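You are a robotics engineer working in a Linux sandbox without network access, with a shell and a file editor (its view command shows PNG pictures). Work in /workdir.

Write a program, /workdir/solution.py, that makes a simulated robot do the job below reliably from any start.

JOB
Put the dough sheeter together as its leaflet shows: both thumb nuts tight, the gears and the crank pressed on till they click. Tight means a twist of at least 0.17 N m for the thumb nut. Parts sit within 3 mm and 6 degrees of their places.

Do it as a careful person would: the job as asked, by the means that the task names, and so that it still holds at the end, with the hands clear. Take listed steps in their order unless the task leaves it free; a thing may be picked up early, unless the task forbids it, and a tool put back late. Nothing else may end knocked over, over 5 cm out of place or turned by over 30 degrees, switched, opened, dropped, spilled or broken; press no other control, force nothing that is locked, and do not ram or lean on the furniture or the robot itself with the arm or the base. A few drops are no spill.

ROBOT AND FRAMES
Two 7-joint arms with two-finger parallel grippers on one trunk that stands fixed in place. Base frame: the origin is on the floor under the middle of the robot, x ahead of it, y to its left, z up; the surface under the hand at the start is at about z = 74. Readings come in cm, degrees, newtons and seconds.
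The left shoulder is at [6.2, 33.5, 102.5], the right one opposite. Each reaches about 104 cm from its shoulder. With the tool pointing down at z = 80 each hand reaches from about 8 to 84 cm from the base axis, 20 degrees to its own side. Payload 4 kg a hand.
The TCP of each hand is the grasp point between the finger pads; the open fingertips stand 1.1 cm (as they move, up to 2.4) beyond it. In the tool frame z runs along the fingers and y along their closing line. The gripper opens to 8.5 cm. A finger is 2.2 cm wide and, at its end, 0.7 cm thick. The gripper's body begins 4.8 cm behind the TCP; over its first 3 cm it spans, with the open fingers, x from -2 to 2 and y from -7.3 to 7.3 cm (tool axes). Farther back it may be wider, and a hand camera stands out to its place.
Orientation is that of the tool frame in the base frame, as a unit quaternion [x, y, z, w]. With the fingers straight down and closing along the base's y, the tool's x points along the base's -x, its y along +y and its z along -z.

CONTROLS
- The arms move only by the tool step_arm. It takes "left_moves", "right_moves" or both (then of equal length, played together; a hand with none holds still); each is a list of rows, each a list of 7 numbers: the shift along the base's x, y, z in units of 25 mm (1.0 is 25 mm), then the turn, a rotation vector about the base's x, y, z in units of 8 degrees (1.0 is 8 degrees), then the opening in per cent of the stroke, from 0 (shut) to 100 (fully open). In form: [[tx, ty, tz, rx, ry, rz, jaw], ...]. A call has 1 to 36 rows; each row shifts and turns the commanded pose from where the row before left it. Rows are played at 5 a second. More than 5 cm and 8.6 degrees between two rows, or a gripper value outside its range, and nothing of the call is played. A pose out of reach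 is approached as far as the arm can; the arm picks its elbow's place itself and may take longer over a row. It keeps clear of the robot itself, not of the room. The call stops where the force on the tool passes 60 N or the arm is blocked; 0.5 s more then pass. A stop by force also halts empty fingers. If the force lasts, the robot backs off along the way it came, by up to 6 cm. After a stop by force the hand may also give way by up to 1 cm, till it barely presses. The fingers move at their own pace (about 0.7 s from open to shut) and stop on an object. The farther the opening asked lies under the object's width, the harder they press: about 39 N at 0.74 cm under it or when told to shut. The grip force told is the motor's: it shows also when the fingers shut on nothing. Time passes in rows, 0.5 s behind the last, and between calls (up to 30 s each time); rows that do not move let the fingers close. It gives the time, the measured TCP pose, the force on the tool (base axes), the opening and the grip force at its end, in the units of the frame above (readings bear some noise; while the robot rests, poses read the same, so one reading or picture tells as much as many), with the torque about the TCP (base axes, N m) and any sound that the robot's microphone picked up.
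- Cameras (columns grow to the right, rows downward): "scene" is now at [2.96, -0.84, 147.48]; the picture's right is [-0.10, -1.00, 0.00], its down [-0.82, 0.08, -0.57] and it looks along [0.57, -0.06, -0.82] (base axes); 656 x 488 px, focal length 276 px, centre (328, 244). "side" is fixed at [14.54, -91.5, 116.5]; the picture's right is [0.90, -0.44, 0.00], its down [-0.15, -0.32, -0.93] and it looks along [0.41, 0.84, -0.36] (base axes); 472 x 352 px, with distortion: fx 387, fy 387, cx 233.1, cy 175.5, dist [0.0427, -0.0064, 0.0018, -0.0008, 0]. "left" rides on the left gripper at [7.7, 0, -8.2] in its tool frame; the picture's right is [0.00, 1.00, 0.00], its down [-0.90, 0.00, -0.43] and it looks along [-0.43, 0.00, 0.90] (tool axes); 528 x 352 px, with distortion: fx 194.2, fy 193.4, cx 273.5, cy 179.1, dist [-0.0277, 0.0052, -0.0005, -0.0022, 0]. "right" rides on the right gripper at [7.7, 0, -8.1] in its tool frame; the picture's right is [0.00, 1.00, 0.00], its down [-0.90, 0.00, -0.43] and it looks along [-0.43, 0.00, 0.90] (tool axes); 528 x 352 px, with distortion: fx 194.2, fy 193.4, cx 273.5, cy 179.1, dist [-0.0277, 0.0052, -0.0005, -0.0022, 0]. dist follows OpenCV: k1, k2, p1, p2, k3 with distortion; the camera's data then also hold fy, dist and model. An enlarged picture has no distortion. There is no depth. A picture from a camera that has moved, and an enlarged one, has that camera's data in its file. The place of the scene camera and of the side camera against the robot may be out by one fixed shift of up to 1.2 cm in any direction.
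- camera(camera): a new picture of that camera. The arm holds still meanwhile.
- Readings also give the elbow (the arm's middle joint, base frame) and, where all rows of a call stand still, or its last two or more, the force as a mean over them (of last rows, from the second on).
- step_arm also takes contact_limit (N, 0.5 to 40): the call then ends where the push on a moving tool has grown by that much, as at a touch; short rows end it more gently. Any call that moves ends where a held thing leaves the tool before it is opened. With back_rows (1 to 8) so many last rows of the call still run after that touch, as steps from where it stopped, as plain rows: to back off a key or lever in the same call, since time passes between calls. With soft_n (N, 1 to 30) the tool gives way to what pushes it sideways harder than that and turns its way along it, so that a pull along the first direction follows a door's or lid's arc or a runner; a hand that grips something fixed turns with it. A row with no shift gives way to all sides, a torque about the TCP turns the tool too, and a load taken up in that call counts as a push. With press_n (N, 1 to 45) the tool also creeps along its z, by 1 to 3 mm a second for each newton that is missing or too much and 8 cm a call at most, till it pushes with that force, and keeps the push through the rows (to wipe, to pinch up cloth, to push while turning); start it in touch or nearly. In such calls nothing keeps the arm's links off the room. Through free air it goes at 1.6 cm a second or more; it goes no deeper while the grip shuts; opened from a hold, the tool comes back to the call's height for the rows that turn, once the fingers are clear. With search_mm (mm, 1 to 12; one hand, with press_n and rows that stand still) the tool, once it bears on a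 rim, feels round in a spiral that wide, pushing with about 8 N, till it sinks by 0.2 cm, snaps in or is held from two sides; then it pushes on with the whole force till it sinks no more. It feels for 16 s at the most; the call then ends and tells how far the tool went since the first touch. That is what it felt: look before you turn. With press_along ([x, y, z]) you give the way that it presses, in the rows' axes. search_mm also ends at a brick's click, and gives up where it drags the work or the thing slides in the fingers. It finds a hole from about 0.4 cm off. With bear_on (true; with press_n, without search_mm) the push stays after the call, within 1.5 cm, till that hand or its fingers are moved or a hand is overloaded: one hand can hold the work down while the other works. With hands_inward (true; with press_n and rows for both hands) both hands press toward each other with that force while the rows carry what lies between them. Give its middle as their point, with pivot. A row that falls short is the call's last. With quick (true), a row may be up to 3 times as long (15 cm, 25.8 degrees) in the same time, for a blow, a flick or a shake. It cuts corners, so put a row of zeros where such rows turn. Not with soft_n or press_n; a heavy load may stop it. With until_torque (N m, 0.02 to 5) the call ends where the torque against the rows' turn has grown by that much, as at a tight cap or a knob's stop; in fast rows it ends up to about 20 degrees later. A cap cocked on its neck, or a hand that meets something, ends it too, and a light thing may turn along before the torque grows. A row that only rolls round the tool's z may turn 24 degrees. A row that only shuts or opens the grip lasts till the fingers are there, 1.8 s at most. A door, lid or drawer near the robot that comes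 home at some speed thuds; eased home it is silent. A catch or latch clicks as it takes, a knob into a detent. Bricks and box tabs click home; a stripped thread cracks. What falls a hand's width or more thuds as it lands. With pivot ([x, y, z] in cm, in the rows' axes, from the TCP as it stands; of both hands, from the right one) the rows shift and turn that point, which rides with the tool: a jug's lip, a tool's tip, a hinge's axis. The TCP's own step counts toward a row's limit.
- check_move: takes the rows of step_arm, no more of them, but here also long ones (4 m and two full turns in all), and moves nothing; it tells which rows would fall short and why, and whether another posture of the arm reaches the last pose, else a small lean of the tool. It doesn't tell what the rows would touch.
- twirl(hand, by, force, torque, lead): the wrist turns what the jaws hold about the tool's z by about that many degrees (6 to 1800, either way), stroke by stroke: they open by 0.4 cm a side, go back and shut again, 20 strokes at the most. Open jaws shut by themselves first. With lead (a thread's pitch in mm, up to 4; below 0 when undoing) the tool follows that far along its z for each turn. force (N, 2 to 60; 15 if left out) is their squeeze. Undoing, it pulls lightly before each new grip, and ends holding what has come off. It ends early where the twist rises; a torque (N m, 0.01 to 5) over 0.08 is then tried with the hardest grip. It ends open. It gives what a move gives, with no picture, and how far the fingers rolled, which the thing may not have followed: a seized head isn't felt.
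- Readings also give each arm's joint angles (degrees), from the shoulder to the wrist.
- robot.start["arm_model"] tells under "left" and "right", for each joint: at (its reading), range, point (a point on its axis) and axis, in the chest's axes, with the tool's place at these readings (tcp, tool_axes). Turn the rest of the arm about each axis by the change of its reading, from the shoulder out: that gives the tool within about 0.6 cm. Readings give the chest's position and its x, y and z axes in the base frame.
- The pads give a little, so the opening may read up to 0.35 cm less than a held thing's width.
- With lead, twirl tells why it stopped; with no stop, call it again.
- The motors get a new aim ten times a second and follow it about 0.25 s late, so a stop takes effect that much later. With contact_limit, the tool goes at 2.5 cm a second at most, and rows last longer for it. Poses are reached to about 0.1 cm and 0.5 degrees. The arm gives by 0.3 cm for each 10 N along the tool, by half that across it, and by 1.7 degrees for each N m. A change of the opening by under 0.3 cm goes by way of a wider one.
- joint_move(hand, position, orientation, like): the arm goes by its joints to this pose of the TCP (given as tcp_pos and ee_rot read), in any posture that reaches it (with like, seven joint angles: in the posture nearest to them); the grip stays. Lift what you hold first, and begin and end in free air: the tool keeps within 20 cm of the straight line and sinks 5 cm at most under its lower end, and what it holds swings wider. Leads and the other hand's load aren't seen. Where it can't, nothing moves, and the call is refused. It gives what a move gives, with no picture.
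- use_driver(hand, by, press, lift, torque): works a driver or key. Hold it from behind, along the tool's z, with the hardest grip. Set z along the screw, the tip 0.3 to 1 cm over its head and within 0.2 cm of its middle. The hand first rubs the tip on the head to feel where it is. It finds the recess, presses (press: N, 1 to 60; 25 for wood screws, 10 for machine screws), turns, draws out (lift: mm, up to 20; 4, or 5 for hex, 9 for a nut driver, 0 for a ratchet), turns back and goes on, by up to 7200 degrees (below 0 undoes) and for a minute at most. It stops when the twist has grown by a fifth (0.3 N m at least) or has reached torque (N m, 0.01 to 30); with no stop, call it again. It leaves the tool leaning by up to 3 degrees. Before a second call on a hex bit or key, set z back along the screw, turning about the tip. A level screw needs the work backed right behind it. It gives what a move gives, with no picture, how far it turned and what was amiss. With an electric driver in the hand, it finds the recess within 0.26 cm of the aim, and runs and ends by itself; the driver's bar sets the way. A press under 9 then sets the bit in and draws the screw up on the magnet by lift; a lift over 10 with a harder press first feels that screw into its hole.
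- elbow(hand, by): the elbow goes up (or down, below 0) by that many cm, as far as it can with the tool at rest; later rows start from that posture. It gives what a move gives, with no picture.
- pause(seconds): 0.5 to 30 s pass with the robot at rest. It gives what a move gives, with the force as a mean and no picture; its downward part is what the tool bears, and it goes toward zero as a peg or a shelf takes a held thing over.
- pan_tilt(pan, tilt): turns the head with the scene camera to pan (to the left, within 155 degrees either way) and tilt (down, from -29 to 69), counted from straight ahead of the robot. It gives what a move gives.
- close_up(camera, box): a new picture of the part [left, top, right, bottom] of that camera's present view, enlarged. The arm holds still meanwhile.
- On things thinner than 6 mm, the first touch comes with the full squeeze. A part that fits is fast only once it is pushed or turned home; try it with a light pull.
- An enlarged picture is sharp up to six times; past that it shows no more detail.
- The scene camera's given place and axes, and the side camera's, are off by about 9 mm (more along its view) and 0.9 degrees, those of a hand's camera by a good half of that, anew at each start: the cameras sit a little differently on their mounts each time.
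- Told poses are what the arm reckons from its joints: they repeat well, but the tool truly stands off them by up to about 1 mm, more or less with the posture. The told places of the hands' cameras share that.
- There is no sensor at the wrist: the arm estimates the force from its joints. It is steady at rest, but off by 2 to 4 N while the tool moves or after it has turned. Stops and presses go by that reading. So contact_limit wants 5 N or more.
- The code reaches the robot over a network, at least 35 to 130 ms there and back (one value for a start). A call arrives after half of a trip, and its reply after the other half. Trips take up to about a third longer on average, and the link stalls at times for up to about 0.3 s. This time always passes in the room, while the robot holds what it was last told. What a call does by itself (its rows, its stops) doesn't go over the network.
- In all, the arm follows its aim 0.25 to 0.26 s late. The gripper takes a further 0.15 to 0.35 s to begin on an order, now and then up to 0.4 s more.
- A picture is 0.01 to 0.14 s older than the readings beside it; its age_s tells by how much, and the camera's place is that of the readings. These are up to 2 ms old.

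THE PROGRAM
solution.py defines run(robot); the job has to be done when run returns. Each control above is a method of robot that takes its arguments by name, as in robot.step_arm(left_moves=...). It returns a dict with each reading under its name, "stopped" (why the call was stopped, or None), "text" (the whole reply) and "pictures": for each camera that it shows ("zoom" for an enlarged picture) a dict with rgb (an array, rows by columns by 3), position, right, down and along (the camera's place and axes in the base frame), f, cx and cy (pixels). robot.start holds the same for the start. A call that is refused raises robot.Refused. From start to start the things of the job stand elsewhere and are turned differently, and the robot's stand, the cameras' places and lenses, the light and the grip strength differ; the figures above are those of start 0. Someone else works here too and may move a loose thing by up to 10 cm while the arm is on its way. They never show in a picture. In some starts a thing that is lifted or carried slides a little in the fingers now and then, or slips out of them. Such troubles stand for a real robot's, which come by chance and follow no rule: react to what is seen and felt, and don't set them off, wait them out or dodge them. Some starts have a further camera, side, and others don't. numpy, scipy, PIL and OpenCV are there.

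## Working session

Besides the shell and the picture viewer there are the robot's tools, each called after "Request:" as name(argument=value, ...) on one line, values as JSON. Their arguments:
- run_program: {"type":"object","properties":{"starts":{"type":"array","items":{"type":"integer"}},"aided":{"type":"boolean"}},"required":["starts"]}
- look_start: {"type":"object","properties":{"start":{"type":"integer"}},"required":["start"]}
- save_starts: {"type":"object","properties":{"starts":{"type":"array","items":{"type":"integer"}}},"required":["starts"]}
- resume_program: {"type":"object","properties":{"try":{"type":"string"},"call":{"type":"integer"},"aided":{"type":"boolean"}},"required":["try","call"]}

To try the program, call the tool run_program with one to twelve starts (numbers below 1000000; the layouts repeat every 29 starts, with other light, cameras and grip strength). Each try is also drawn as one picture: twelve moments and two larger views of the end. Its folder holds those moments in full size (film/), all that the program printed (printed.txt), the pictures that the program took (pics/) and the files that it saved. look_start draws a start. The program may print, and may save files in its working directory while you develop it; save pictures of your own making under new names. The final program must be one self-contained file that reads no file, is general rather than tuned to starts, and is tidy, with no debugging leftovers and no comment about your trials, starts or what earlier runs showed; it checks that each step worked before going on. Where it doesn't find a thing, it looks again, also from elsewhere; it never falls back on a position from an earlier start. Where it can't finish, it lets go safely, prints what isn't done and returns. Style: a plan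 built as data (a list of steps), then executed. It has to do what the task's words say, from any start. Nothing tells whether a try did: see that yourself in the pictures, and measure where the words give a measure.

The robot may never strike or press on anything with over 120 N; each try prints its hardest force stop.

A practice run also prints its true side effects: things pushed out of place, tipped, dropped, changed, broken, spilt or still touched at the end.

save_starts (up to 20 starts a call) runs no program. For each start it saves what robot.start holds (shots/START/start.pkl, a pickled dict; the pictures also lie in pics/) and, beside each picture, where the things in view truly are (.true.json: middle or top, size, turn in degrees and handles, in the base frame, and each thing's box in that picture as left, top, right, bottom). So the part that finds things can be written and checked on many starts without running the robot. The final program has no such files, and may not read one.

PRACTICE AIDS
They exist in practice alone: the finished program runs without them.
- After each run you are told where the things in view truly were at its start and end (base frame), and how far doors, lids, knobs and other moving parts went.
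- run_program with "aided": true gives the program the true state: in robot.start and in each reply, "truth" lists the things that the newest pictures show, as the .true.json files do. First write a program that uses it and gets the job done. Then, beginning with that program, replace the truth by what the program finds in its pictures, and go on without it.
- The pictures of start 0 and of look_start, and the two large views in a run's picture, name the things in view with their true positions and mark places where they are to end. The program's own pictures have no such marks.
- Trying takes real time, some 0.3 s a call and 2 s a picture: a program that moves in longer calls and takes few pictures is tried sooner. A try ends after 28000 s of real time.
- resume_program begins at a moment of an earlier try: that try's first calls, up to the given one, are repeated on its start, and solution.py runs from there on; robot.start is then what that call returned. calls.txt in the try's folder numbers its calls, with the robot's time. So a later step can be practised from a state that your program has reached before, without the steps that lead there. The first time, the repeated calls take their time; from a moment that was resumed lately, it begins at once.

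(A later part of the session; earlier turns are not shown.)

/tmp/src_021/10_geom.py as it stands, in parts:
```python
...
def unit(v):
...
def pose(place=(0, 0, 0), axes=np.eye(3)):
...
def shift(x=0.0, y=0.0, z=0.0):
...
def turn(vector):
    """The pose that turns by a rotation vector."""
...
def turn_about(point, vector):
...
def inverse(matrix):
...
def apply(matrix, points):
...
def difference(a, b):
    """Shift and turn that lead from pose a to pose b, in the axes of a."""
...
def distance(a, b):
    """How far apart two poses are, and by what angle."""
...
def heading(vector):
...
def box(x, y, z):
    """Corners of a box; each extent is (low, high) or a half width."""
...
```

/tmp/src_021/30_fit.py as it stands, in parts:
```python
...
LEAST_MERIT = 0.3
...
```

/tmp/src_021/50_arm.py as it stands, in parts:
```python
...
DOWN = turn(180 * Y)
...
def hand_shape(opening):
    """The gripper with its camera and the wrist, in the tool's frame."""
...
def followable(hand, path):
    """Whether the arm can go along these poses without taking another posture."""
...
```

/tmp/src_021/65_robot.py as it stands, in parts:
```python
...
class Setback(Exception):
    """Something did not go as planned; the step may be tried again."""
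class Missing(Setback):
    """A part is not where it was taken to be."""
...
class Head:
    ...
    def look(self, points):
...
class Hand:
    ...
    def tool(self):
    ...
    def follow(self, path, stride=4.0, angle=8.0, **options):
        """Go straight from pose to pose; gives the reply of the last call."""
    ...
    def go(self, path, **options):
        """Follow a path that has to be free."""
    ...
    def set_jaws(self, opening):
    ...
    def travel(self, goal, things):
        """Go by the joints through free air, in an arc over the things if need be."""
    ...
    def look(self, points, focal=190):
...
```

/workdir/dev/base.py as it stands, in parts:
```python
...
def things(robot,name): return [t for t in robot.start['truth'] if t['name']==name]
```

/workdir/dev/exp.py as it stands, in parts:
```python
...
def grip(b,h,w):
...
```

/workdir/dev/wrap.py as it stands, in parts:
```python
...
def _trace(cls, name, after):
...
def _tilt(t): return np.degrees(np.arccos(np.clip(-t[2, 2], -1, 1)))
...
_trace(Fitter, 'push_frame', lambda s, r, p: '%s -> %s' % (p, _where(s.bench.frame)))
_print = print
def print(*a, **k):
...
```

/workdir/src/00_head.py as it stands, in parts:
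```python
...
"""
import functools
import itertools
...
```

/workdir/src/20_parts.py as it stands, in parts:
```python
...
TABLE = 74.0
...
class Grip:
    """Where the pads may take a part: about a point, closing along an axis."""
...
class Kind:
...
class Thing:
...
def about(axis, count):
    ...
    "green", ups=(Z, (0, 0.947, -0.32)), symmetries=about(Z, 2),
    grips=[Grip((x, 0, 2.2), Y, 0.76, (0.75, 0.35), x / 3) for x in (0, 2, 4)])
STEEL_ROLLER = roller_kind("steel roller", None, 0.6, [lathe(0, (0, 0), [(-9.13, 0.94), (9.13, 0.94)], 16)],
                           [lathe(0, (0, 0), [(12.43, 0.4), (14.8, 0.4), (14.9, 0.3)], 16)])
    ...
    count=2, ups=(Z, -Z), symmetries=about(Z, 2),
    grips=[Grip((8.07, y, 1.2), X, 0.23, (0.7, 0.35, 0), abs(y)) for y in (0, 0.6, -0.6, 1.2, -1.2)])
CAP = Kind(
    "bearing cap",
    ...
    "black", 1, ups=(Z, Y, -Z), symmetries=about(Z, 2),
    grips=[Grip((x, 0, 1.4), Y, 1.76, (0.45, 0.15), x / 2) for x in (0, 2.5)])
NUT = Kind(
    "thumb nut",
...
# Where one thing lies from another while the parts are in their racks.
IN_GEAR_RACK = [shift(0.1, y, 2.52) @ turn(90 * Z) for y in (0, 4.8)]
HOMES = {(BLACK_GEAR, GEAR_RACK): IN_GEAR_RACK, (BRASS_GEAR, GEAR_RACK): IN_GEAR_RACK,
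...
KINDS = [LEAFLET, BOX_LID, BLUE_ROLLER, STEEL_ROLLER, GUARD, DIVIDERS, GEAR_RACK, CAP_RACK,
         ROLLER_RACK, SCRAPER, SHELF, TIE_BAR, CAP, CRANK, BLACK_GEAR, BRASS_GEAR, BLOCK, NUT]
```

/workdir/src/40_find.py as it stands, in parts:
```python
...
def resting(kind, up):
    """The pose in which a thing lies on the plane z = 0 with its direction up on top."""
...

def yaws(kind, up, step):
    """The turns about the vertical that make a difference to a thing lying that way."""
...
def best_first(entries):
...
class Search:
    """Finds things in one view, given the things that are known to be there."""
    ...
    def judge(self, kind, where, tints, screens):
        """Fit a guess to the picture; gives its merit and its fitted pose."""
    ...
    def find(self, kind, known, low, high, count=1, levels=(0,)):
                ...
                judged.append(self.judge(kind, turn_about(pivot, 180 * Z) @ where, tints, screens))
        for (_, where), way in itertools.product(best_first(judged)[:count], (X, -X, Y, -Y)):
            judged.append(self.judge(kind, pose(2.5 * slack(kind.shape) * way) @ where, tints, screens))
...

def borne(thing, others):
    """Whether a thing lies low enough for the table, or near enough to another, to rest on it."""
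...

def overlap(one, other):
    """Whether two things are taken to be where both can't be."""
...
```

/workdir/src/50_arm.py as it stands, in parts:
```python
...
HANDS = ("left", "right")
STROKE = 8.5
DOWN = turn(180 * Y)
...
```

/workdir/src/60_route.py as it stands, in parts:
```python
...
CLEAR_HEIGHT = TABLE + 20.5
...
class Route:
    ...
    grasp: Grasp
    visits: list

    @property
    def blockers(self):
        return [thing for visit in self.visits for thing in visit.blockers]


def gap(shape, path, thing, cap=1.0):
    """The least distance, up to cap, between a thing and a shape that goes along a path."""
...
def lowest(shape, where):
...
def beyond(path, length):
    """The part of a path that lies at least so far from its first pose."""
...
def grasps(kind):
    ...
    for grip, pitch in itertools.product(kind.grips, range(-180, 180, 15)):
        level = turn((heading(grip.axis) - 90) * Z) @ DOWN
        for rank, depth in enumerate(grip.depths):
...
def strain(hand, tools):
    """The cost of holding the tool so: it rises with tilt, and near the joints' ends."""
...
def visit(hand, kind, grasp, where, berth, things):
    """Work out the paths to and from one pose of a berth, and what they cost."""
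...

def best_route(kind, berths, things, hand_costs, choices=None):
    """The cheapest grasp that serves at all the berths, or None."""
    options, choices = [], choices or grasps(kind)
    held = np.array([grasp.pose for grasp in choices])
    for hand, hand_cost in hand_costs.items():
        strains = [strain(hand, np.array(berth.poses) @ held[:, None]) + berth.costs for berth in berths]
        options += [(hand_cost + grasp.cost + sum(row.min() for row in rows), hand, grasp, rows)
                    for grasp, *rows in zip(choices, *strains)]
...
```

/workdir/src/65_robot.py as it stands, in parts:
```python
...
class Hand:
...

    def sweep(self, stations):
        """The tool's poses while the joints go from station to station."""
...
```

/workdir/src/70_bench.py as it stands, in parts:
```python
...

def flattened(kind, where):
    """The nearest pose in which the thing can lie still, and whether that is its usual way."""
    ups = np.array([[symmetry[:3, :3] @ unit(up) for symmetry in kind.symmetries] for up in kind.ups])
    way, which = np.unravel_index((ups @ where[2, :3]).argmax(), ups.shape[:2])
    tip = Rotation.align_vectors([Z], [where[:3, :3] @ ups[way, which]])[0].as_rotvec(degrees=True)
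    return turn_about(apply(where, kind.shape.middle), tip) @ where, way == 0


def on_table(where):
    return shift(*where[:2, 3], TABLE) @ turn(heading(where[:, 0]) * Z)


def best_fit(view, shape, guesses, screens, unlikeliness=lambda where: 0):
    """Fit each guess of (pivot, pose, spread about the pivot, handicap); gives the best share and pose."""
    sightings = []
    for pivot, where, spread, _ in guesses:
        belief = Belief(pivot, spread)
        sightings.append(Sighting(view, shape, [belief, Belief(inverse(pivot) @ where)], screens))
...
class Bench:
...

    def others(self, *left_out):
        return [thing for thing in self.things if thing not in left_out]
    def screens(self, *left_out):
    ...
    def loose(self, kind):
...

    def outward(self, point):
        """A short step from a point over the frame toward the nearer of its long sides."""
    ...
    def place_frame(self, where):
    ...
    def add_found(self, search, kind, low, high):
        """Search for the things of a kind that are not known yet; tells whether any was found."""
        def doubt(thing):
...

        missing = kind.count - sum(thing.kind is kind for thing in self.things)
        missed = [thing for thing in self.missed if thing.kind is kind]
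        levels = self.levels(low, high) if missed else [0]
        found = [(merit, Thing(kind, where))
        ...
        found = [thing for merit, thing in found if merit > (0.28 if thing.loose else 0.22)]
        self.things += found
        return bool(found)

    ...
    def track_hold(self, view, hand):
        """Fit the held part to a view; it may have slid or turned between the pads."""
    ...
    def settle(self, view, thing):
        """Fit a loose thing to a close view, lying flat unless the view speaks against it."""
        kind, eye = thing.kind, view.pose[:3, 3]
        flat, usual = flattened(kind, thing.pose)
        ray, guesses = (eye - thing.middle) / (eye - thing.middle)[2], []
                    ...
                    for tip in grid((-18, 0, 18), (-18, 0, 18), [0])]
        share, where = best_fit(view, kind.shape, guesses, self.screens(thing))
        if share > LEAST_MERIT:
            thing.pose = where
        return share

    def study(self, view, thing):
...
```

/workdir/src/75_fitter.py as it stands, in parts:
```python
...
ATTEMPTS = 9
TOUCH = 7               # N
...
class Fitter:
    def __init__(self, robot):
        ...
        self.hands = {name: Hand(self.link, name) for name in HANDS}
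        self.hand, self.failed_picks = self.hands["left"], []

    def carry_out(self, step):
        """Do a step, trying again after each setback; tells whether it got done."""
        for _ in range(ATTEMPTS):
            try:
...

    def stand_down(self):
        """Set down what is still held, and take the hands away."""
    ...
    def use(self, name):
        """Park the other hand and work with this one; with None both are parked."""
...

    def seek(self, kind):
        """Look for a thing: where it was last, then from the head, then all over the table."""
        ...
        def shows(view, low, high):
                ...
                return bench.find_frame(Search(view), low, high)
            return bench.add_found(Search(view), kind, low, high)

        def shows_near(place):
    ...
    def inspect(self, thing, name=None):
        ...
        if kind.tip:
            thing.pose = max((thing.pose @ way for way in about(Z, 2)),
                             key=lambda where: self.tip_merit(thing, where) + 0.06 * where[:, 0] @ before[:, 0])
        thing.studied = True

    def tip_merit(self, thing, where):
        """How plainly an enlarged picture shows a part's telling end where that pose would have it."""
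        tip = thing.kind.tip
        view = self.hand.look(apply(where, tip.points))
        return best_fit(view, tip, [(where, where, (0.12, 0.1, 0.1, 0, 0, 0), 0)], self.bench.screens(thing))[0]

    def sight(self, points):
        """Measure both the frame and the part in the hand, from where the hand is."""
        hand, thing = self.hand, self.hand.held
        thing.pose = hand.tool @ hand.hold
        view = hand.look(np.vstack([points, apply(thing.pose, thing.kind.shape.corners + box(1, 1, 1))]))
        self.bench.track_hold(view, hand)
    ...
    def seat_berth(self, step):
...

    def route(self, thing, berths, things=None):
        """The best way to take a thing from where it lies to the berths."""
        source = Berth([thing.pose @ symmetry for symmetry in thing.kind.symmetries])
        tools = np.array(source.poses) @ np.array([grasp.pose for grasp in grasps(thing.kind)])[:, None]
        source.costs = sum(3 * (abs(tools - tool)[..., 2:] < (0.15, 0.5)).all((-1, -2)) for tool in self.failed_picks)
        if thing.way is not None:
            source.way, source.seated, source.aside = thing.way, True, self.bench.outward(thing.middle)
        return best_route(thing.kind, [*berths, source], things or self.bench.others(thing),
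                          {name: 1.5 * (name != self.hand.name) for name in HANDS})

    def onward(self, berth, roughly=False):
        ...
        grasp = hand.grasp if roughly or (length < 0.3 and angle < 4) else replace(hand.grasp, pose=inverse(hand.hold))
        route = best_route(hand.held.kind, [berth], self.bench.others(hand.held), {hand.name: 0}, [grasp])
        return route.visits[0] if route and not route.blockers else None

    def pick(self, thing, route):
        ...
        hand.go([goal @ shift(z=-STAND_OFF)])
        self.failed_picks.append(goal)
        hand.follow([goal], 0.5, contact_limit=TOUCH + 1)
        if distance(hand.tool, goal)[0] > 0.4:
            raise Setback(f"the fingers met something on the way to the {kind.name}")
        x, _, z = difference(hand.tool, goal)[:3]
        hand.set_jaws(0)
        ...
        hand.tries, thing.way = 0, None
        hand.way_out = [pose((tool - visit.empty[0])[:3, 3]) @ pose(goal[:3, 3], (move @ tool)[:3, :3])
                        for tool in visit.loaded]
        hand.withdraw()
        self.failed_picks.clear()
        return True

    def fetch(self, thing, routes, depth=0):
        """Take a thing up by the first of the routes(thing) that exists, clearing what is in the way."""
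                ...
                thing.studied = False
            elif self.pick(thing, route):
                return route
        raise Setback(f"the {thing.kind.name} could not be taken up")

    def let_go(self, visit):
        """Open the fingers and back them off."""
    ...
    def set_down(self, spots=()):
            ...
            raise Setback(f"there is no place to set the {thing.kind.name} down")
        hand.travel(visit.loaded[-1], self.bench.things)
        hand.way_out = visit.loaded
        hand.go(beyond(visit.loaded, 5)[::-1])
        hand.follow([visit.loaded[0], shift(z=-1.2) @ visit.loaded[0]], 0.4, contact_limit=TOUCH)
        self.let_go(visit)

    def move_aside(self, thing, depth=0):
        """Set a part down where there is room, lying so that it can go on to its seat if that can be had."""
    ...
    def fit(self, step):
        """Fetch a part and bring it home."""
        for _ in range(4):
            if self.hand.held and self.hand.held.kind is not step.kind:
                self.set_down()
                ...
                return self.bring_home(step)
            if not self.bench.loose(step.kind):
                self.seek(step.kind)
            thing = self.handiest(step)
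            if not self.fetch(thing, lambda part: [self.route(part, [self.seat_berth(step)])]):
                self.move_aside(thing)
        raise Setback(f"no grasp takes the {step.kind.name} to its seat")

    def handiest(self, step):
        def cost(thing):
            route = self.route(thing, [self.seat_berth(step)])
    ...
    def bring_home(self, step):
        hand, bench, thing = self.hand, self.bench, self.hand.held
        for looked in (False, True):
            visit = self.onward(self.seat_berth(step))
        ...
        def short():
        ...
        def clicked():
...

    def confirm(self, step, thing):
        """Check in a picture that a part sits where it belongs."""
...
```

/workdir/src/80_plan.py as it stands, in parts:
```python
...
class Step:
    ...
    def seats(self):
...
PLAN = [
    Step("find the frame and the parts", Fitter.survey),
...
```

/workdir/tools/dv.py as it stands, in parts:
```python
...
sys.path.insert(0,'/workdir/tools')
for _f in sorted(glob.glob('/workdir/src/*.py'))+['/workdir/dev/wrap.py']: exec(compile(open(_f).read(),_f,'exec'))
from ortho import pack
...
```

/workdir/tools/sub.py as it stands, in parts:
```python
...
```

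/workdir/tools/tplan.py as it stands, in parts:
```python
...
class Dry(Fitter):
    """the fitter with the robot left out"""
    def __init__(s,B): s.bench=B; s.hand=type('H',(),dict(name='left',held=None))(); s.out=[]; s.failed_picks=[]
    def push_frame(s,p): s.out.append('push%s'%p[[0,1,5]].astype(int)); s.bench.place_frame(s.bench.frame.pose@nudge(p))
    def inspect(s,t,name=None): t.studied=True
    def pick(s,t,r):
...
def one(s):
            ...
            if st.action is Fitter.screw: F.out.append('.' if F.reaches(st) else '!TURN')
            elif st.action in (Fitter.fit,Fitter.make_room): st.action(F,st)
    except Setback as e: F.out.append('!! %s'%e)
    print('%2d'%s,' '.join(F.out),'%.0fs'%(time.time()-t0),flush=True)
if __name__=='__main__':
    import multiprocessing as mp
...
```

```bash
cd /workdir && cp -r src /tmp/src_023 && cat > /tmp/e5.py <<'E'
import sys; sys.path.insert(0,'tools')
from sub import *
sub('20','shift(0.1, y, 2.52) @ turn(90 * Z)','shift(0.1, y, 2.52) @ turn(-90 * Z)')
sub('20','''x / 3) for x in (0, 2, 4)])''','''x / 3) for x in (0, 2, 4)]
    + [Grip((x, 0.85, 0.53), Z, 1.1, (0.33,), 4) for x in (3.5, -3.5)])''')
sub('20','''for y in (0, 0.6, -0.6, 1.2, -1.2)])''','''for y in (0, 0.6, -0.6, 1.2, -1.2)]
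    + [Grip((1, 0, 0.13), Y, 6.94, (1,), 6)])''')
sub('20','''x / 2) for x in (0, 2.5)])''','''x / 2) for x in (0, 2.5)]
    + [Grip((3.4, 0, 1.125), Z, 2.25, (0.6,), 4), Grip((4, 0, 0.4), Y, 1.96, (0.7,), 4)])''')
sub('60','''turn((heading(grip.axis) - 90) * Z) @ DOWN''','''turn(90 * np.cross(Y, grip.axis)) @ DOWN''')
sub('60','''    visits: list

''','''    visits: list
    second: Grasp = None    # by which the other hand is to take the part over

''')
sub('60','''def best_route(kind, berths, things, hand_costs, choices=None):
    """The cheapest grasp that serves at all the berths, or None."""
    options, choices = [], choices or grasps(kind)
    held = np.array([grasp.pose for grasp in choices])
    for hand, hand_cost in hand_costs.items():
        strains = [strain(hand, np.array(berth.poses) @ held[:, None]) + berth.costs for berth in berths]
''','''def best_route(kind, berths, things, hand_costs, choices=None, shunned=()):
    """The cheapest grasp that serves at all the berths, or None; tool poses that are shunned cost more."""
    options, choices = [], choices or grasps(kind)
    tools = [np.array(berth.poses) @ np.array([grasp.pose for grasp in choices])[:, None] for berth in berths]
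    extras = [berth.costs + sum(3 * (abs(poses - tool)[..., 2:] < (0.15, 0.5)).all((-1, -2)) for tool in shunned)
              for berth, poses in zip(berths, tools)]
    for hand, hand_cost in hand_costs.items():
        strains = [strain(hand, poses) + extra for poses, extra in zip(tools, extras)]
''')
open('src/60_route.py','a').write('''

def meeting(place, holds):
    """The pose in which both hands can hold a part at once, each by its grasp, or None."""
    left, right = (holds[hand].pose for hand in HANDS)
    one, other = left[:3, 2], right[:3, 2]
    if not -0.97 < one @ other < 0.5:
        return None
    where = pose(place, Rotation.align_vectors([-Z, Y], unit([one + other, other - one]))[0].as_matrix())
    ways = {hand: [where @ grasp.pose @ shift(z=-back) for back in range(0, 13, 3)] for hand, grasp in holds.items()}
    shapes = [hand_shape(round(min(holds[hand].width + 2, STROKE), 1)) for hand in HANDS]
    if all(followable(hand, way) for hand, way in ways.items()) and gap(
            shapes[0], left, Thing(Kind("hand", shapes[1]), right), 2.5) >= 2.5:
        return where
    return None
''')
sub('75','''        tools = np.array(source.poses) @ np.array([grasp.pose for grasp in grasps(thing.kind)])[:, None]
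        source.costs = sum(3 * (abs(tools - tool)[..., 2:] < (0.15, 0.5)).all((-1, -2)) for tool in self.failed_picks)
''','')
sub('75','''    def route(self, thing, berths, things=None):''','''    def route(self, thing, berths, things=None, names=HANDS, choices=None):''')
sub('75','''{name: 1.5 * (name != self.hand.name) for name in HANDS})
''','''{name: 1.5 * (name != self.hand.name) for name in names}, choices, self.shunned)

    def routes_to_seat(self, thing, step):
        """Straight to the seat, or, for a long part that has fallen over, from hand to hand."""
        kind, berth = thing.kind, self.seat_berth(step)
        yield self.route(thing, [berth])
        if kind.shape.radius < 8 or flattened(kind, thing.pose)[1]:
            return
        legs = filter(None, (best_route(kind, [berth], self.bench.others(thing), {name: 0}, [grasp])
                             for name in HANDS for grasp in grasps(kind)))
        for leg in sorted(legs, key=lambda leg: leg.cost):
            giver = OTHER[leg.hand]
            firsts = [grasp for grasp in grasps(kind)
                      if meeting(self.bench.aloft, {giver: grasp, leg.hand: leg.grasp}) is not None]
            route = firsts and self.route(thing, [], names=[giver], choices=firsts)
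            yield route and replace(route, second=leg.grasp)
''')
sub('75','''{hand.name: 0}, [grasp])
        return route''','''{hand.name: 0}, [grasp], self.shunned)
        return route''')
sub('50','''STROKE = 8.5''','''OTHER = dict(zip(HANDS, HANDS[::-1]))
STROKE = 8.5''')
sub('70','''    def others(''','''    @property
    def aloft(self):
        """A place in free air over the middle of the table."""
        return np.array([np.mean(self.ground, 0)[0] - 4, 0, CLEAR_HEIGHT + 8])

    def others(''')
sub('75','''        self.hand, self.failed_picks = self.hands["left"], []
''','''        self.hand = self.hands["left"]
        self.shunned = []       # tool poses that have been tried in vain during this step
''')
cut('75','''        for _ in range(ATTEMPTS):''','''    def stand_down''','''        self.shunned = []
        for _ in range(ATTEMPTS):
            try:
                if step.action is not Fitter.survey:
                    self.find_missing()
                step.action(self, step)
                return True
            except Setback as setback:
                print(f"Setback ({step.text}): {setback}")
                if isinstance(setback, Missing):
                    self.bench.forget(setback.thing)
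        return False

    @contextlib.contextmanager
    def trying(self, tool):
        """Shun a tool pose for the rest of the step if the work there meets a setback."""
        self.shunned.append(tool)
        yield
        self.shunned.pop()

''')
sub('00','import functools','import contextlib\nimport functools')
sub('70','''    def outward(''','''    def forget(self, thing):
        self.things.remove(thing)
        self.missed.append(thing)

    def lacks(self, kind):
        return kind.count - sum(thing.kind is kind for thing in self.things)

    def outward(''')
sub('70','''        missing = kind.count - sum(thing.kind is kind for thing in self.things)
        missed = [thing for thing in self.missed if thing.kind is kind]
''','''        missing, missed = self.lacks(kind), [thing for thing in self.missed if thing.kind is kind]
''')
sub('70','''tells whether any was found."""''','''gives those found."""''')
sub('70','''        self.things += found
        return bool(found)''','''        self.things += found
        return found''')
sub('75','''            return bench.add_found(Search(view), kind, low, high)
''','''            found = bench.add_found(Search(view), kind, low, high)
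            for thing in found:
                try:
                    self.inspect(thing)
                except Missing as missing:
                    bench.forget(missing.thing)
            return any(thing in bench.things for thing in found)
''')
sub('75','''    def seek(self, kind):''','''    def find_missing(self):
        for kind in KINDS:
            while kind.grips and self.bench.lacks(kind):
                self.seek(kind)

    def seek(self, kind):''')
sub('75','''            if not self.bench.loose(step.kind):
                self.seek(step.kind)
            thing = self.handiest(step)
            if not self.fetch(thing, lambda part: [self.route(part, [self.seat_berth(step)])]):
                self.move_aside(thing)
''','''            thing = self.handiest(step)
            route = self.fetch(thing, lambda part: self.routes_to_seat(part, step))
            if route is None:
                self.move_aside(thing)
            elif route.second:
                self.hand_over(route.second)
''')
cut('75','''            thing.pose = max((thing.pose @ way''','''    def sight''','''            thing.pose = max((thing.pose @ way for way in about(Z, 2)),
                             key=lambda where: self.tip_merit(thing, where) * 1.2 ** (where[:, 0] @ before[:, 0]))
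        thing.studied = True

    def tip_merit(self, thing, where):
        """How plainly an enlarged picture shows a part's telling end where that pose would have it.

        A plain bore's edge shows inside a chamfer too, so a chamfered face gets the benefit of the doubt.
        """
        tip = thing.kind.tip
        view = self.hand.look(apply(where, tip.points))
        share, _ = best_fit(view, tip, [(where, where, (0.12, 0.1, 0.1, 0, 0, 0), 0)], self.bench.screens(thing))
        return (share + 0.05) * (1.4 if (inverse(where) @ view.pose)[0, 3] < 0 else 1)

''')
cut('75','''        self.failed_picks.append(goal)
''','''        hand.follow([goal]''','')
sub('75','''        self.failed_picks.clear()
''','')
cut('75','''        x, _, z = difference(hand.tool, goal)[:3]''','''        hand.way_out = [pose((tool''','''        hand.take(thing, route.grasp, goal)
        thing.way = None
''')
sub('65','''    def sweep(''','''    def take(self, thing, grasp, goal):
        """Shut the fingers on a thing, with the tool about at the goal that the grasp asks for."""
        (x, _, z), opening = difference(self.tool, goal)[:3], self.opening
        self.set_jaws(0)
        if not max(grasp.width - 0.45, 0.1) < self.width < grasp.width + 0.25:
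            self.set_jaws(opening)
            raise Missing(thing, "is not between the fingers")
        self.held, self.grasp, self.hold, self.tries = thing, grasp, shift(x, 0, z) @ inverse(grasp.pose), 0

    def sweep(''')
sub('75','''            elif self.pick(thing, route):
                return route
''','''            else:
                with self.trying(route.visits[-1].empty[0]):
                    taken = self.pick(thing, route)
                if taken:
                    return route
''')
sub('75','''    def let_go(''','''    def hand_over(self, grasp):
        """Pass what is held to the other hand, which takes it by that grasp."""
        giver, taker, thing = self.hand, self.hands[OTHER[self.hand.name]], self.hand.held
        where = meeting(self.bench.aloft, {giver.name: giver.grasp, taker.name: grasp})
        giver.travel(where @ giver.grasp.pose, self.bench.things)
        taker.travel(where @ grasp.pose @ shift(z=-12), self.bench.others(thing))
        self.bench.track_hold(giver.look(apply(where, thing.kind.shape.corners + box(2, 2, 2))), giver)
        goal = giver.tool @ giver.hold @ grasp.pose
        taker.opening, taker.way_out = min(grasp.width + 2, STROKE), [goal, taker.aim]
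        taker.go([goal @ shift(z=-7), goal], stride=1, contact_limit=TOUCH + 2)
        giver.follow([giver.aim])
        try:
            taker.take(thing, grasp, goal)
        except Missing as missing:
            raise Setback(f"the {taker.name} hand could not take the {thing.kind.name} over") from missing
        self.hand, giver.held, giver.way_out = taker, None, [giver.aim @ shift(z=-12)]
        giver.set_jaws(min(giver.width + 2, STROKE))
        self.use(taker.name)

    def let_go(''')
sub('75','''        hand, thing = self.hand, self.hand.held
        choices =''','''        hand, thing = self.use(self.hand.name), self.hand.held
        choices =''')
sub('75','''        hand, bench, thing = self.hand, self.bench, self.hand.held
''','''        hand, bench, thing = self.use(self.hand.name), self.bench, self.hand.held
''')
sub('75','''        hand.travel(visit.loaded[-1], self.bench.things)
        hand.way_out = visit.loaded
        hand.go(beyond(visit.loaded, 5)[::-1])
        hand.follow([visit.loaded[0], shift(z=-1.2) @ visit.loaded[0]], 0.4, contact_limit=TOUCH)
''','''        with self.trying(visit.loaded[0]):
            hand.travel(visit.loaded[-1], self.bench.things)
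            hand.way_out = visit.loaded
            hand.go(beyond(visit.loaded, 5)[::-1])
            hand.follow([visit.loaded[0], shift(z=-1.2) @ visit.loaded[0]], 0.4, contact_limit=TOUCH)
            if hand.tool[2, 3] > visit.loaded[0][2, 3] + 1.7:
                raise Setback(f"the {thing.kind.name} met something above the table")
''')
cut('75','''        for _ in range(4):
            hand.follow([pose(-(short()''','''    def confirm''','''        def arrived():
            hand.follow([pose(-(short() + 0.45) * out) @ hand.aim], 0.3, contact_limit=TOUCH)
            return short() < 0.15 or (clicks and clicked())

        def arrived_beside(offset):
            hand.follow([pose(0.3 * out) @ hand.aim, pose((short() + 0.3) * out + offset) @ goal])
            return arrived()

        def arrived_by_search():
            hand.follow([hand.aim] * 3, press_n=9, search_mm=3, press_along=inward)
            return arrived()

        across = [axis for axis in self.bench.frame.pose[:3, :3].T if abs(axis @ out) < 0.5]
        offsets = [length * way * axis for length in (0.11, 0.22) for axis in across for way in (1, -1)]
        if not (arrived() or any(map(arrived_beside, offsets)) or arrived_by_search()):
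            raise Setback(f"the {hand.held.kind.name} stopped {short():.1f} cm short of its seat")
        if clicks and not clicked():
            hand.follow([hand.aim] * 5, press_n=12, press_along=inward)
        return clicked() or not clicks

''')
# plausibility
cut('70','def flattened(','def on_table','')
sub('40','def yaws(','''def flattened(kind, where):
    """The nearest pose in which the thing can lie still, and whether that is its usual way."""
    ups = np.array([[symmetry[:3, :3] @ unit(up) for symmetry in kind.symmetries] for up in kind.ups])
    way, which = np.unravel_index((ups @ where[2, :3]).argmax(), ups.shape[:2])
    tip = Rotation.align_vectors([Z], [where[:3, :3] @ ups[way, which]])[0].as_rotvec(degrees=True)
    return turn_about(apply(where, kind.shape.middle), tip) @ where, way == 0


def turned_over(kind, where):
    """Other ways of lying on the same spot, a quarter or a half turn away."""
    for axis, angle in itertools.product((X, Y, Z), (90, 180, 270)):
        turned = where @ turn_about(kind.shape.middle, angle * axis)
        if distance(turned, flattened(kind, turned)[0])[1] < 5:
            yield shift(z=lowest(kind.shape, where) - lowest(kind.shape, turned)) @ turned


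def yaws(''')
sub('40','''        for (_, where), way in itertools.product(best_first''','''        for _, where in best_first(judged)[:count] if len(kind.ups) > 1 else ():
            judged += [self.judge(kind, other, tints, screens) for other in turned_over(kind, where)]
        for (_, where), way in itertools.product(best_first''')
cut('40','def borne(','def overlap','''def footing(shape, where, others):
    """How far a shape is from resting on the table or on other things; below zero it would lie in them."""
    return min([lowest(shape, where) - TABLE] + [gap(shape, where, other, 2.0) for other in others])


def borne(thing, others):
    """Whether a thing can lie there, if need be on something low that has not been seen."""
    height = lowest(thing.kind.shape, thing.pose) - TABLE
    return height > -1.5 and (height < 3.6 or footing(thing.kind.shape, thing.pose, others) < 0.9)


''')
sub('70','''        share, where = best_fit(view, kind.shape, guesses, self.screens(thing))
        if share > LEAST_MERIT:
            thing.pose = where
        return share
''','''        share, where = best_fit(view, kind.shape, guesses, self.screens(thing),
                                lambda where: 0.12 * max(0.25, abs(footing(kind.shape, where, others))))
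        share *= borne(Thing(kind, where), others)
        if share > LEAST_MERIT:
            thing.pose = where
        return share
''')
sub('70','''        kind, eye = thing.kind, view.pose[:3, 3]
''','''        kind, eye, others = thing.kind, view.pose[:3, 3], self.others(thing)
''')
sub('tools/tplan.py','s.failed_picks=[]','s.shunned=[]')
sub('tools/tplan.py',"    def inspect(s,t","""    def hand_over(s,g):
        h=s.hand; w=meeting(s.bench.aloft,{h.name:h.grasp,OTHER[h.name]:g}); s.out.append('[over %s%.0f tilt %.0f x %.1f %.1f]'%(h.name[0],s.last.cost,dv._tilt(w@g.pose),h.grasp.pose[0,3],g.pose[0,3])); h.name=OTHER[h.name]
        s.last=best_route(h.held.kind,[s.seat_berth(s.step)],s.bench.others(h.held),{h.name:0},[g])
    def fit(s,st): s.step=st; Fitter.fit(s,st)
    def inspect(s,t""")
sub('tools/tplan.py',"st.action(F,st)","getattr(F,st.action.__name__)(st)")
sub('dev/wrap.py',"_print = print","_trace(Fitter, 'hand_over', lambda s, r, g: 'w %.2f' % s.hand.width)\n_print = print")
E
python3 /tmp/e5.py; cat > tools/tdrop.py <<'E'
"""dry runs of a step with its part lying any way anywhere"""
from tplan import *
def one(a):
    seed,i,u=a; rng=np.random.default_rng(seed*1000+i*10+u); s=int(rng.choice([2,3,4,5,6,7,8,9,11,12,13,14,15,16,18,19,20,21,22])); B=world(s); F=Dry(B); st=PLAN[i]; k=st.kind; t0=time.time()
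    for e in PLAN[:i]:
        if e.action is Fitter.fit: B.loose(e.kind)[0].seat=e.seats[0]
    B.place_frame(B.frame.pose); t=B.loose(k)[0]; home=t.middle
    for o in B.loose(k)[1:]: B.things.remove(o)
    for _ in range(500):
        p=home+rng.uniform()*(B.frame.middle-home)+rng.normal(0,4+_/50,3); t.pose=shift(p[0],p[1],TABLE)@turn(Z*rng.uniform(0,360))@resting(k,k.ups[u])
        if all(gap(k.shape,shift(z=z)@t.pose,o)>0.05 for o in B.others(t) for z in (0,2,5,8)): break
    try: F.fit(st)
    except Setback as e: F.out.append('!! %s'%e)
    return '%s L%d %s %s near %.1f: %s %.0fs'%(a,s,k.name,np.round(k.ups[u],1),0,' '.join(F.out),time.time()-t0)
if __name__=='__main__':
    import multiprocessing as mp
    steps=[int(a) for a in sys.argv[2:]] or [3,4,6,9,11,12,15,18,19,20]
    with mp.Pool(2) as p:
        for r in p.imap(one,[(seed,i,u) for i in steps for u in range(len(PLAN[i].kind.ups)) for seed in range(int(sys.argv[1]))]): print(r.replace(' near 0.0',''),flush=True)
E
time python3 tools/tdrop.py 3 3 9 12
```

```text
(0, 3, 0) L4 scraper [0. 0. 1.]: l1 1s
(1, 3, 0) L9 scraper [0. 0. 1.]: l1 1s
(2, 3, 0) L3 scraper [0. 0. 1.]: l2 0s
(0, 3, 1) L13 scraper [ 0.   0.9 -0.3]: [scraper l6>64,36 TIPPED] [scraper l6>64,36 TIPPED] [scraper l6>64,36 TIPPED] [scraper l6>64,36 TIPPED] !! no grasp takes the scraper to its seat 12s
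(1, 3, 1) L21 scraper [ 0.   0.9 -0.3]: [scraper l6>62,38 TIPPED] [scraper l6>62,38 TIPPED] [scraper l6>62,38 TIPPED] [scraper l6>62,38 TIPPED] !! no grasp takes the scraper to its seat 11s
(2, 3, 1) L14 scraper [ 0.   0.9 -0.3]: [scraper l6>44,48 TIPPED] [scraper l6>44,48 TIPPED] [scraper l6>44,48 TIPPED] [scraper l6>44,48 TIPPED] !! no grasp takes the scraper to its seat 8s
(0, 9, 0) L15 feed shelf [0. 0. 1.]: l3 2s
(1, 9, 0) L7 feed shelf [0. 0. 1.]: l3 1s
(2, 9, 0) L12 feed shelf [0. 0. 1.]: l3 2s
(0, 9, 1) L16 feed shelf [-0. -0. -1.]: [over l10 tilt 75 x 0.7 8.1] r2 9s
(1, 9, 1) L14 feed shelf [-0. -0. -1.]: [over r11 tilt 82 x 1.2 8.1] l2 9s
(2, 9, 1) L2 feed shelf [-0. -0. -1.]: [gear l4>42,36] [over r11 tilt 82 x 1.2 8.1] l2 63s
(0, 12, 0) L8 tie bar [0. 0. 1.]: l0 0s
(1, 12, 0) L15 tie bar [0. 0. 1.]: !! no grasp reaches the tie bar 4s
(2, 12, 0) L21 tie bar [0. 0. 1.]: l0 0s
(0, 12, 1) L7 tie bar [0. 1. 0.]: [bar l4>44,38 TIPPED] [bar l4>44,38 TIPPED] [bar l4>44,38 TIPPED] [bar l4>44,38 TIPPED] !! no grasp takes the tie bar to its seat 32s
(1, 12, 1) L6 tie bar [0. 1. 0.]: [bar l4>42,-24 TIPPED] [bar l4>42,-24 TIPPED] [bar l4>42,-24 TIPPED] [bar l4>42,-24 TIPPED] !! no grasp takes the tie bar to its seat 22s
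(2, 12, 1) L6 tie bar [0. 1. 0.]: [bar l4>46,-14 TIPPED] [bar l4>46,-14 TIPPED] [bar l4>46,-14 TIPPED] [bar l4>46,-14 TIPPED] !! no grasp takes the tie bar to its seat 23s
(0, 12, 2) L20 tie bar [-0. -0. -1.]: [bar l4>54,40 TIPPED] [bar l4>54,40 TIPPED] [bar l4>54,40 TIPPED] [bar l4>54,40 TIPPED] !! no grasp takes the tie bar to its seat 22s
(1, 12, 2) L18 tie bar [-0. -0. -1.]: !! no grasp reaches the tie bar 11s
(2, 12, 2) L4 tie bar [-0. -0. -1.]: [bar l4>48,34 TIPPED] [bar l4>48,34 TIPPED] [bar l4>48,34 TIPPED] [bar l4>48,34 TIPPED] !! no grasp takes the tie bar to its seat 30s
real	2m24.977s
user	4m13.502s
sys	0m3.785s
```

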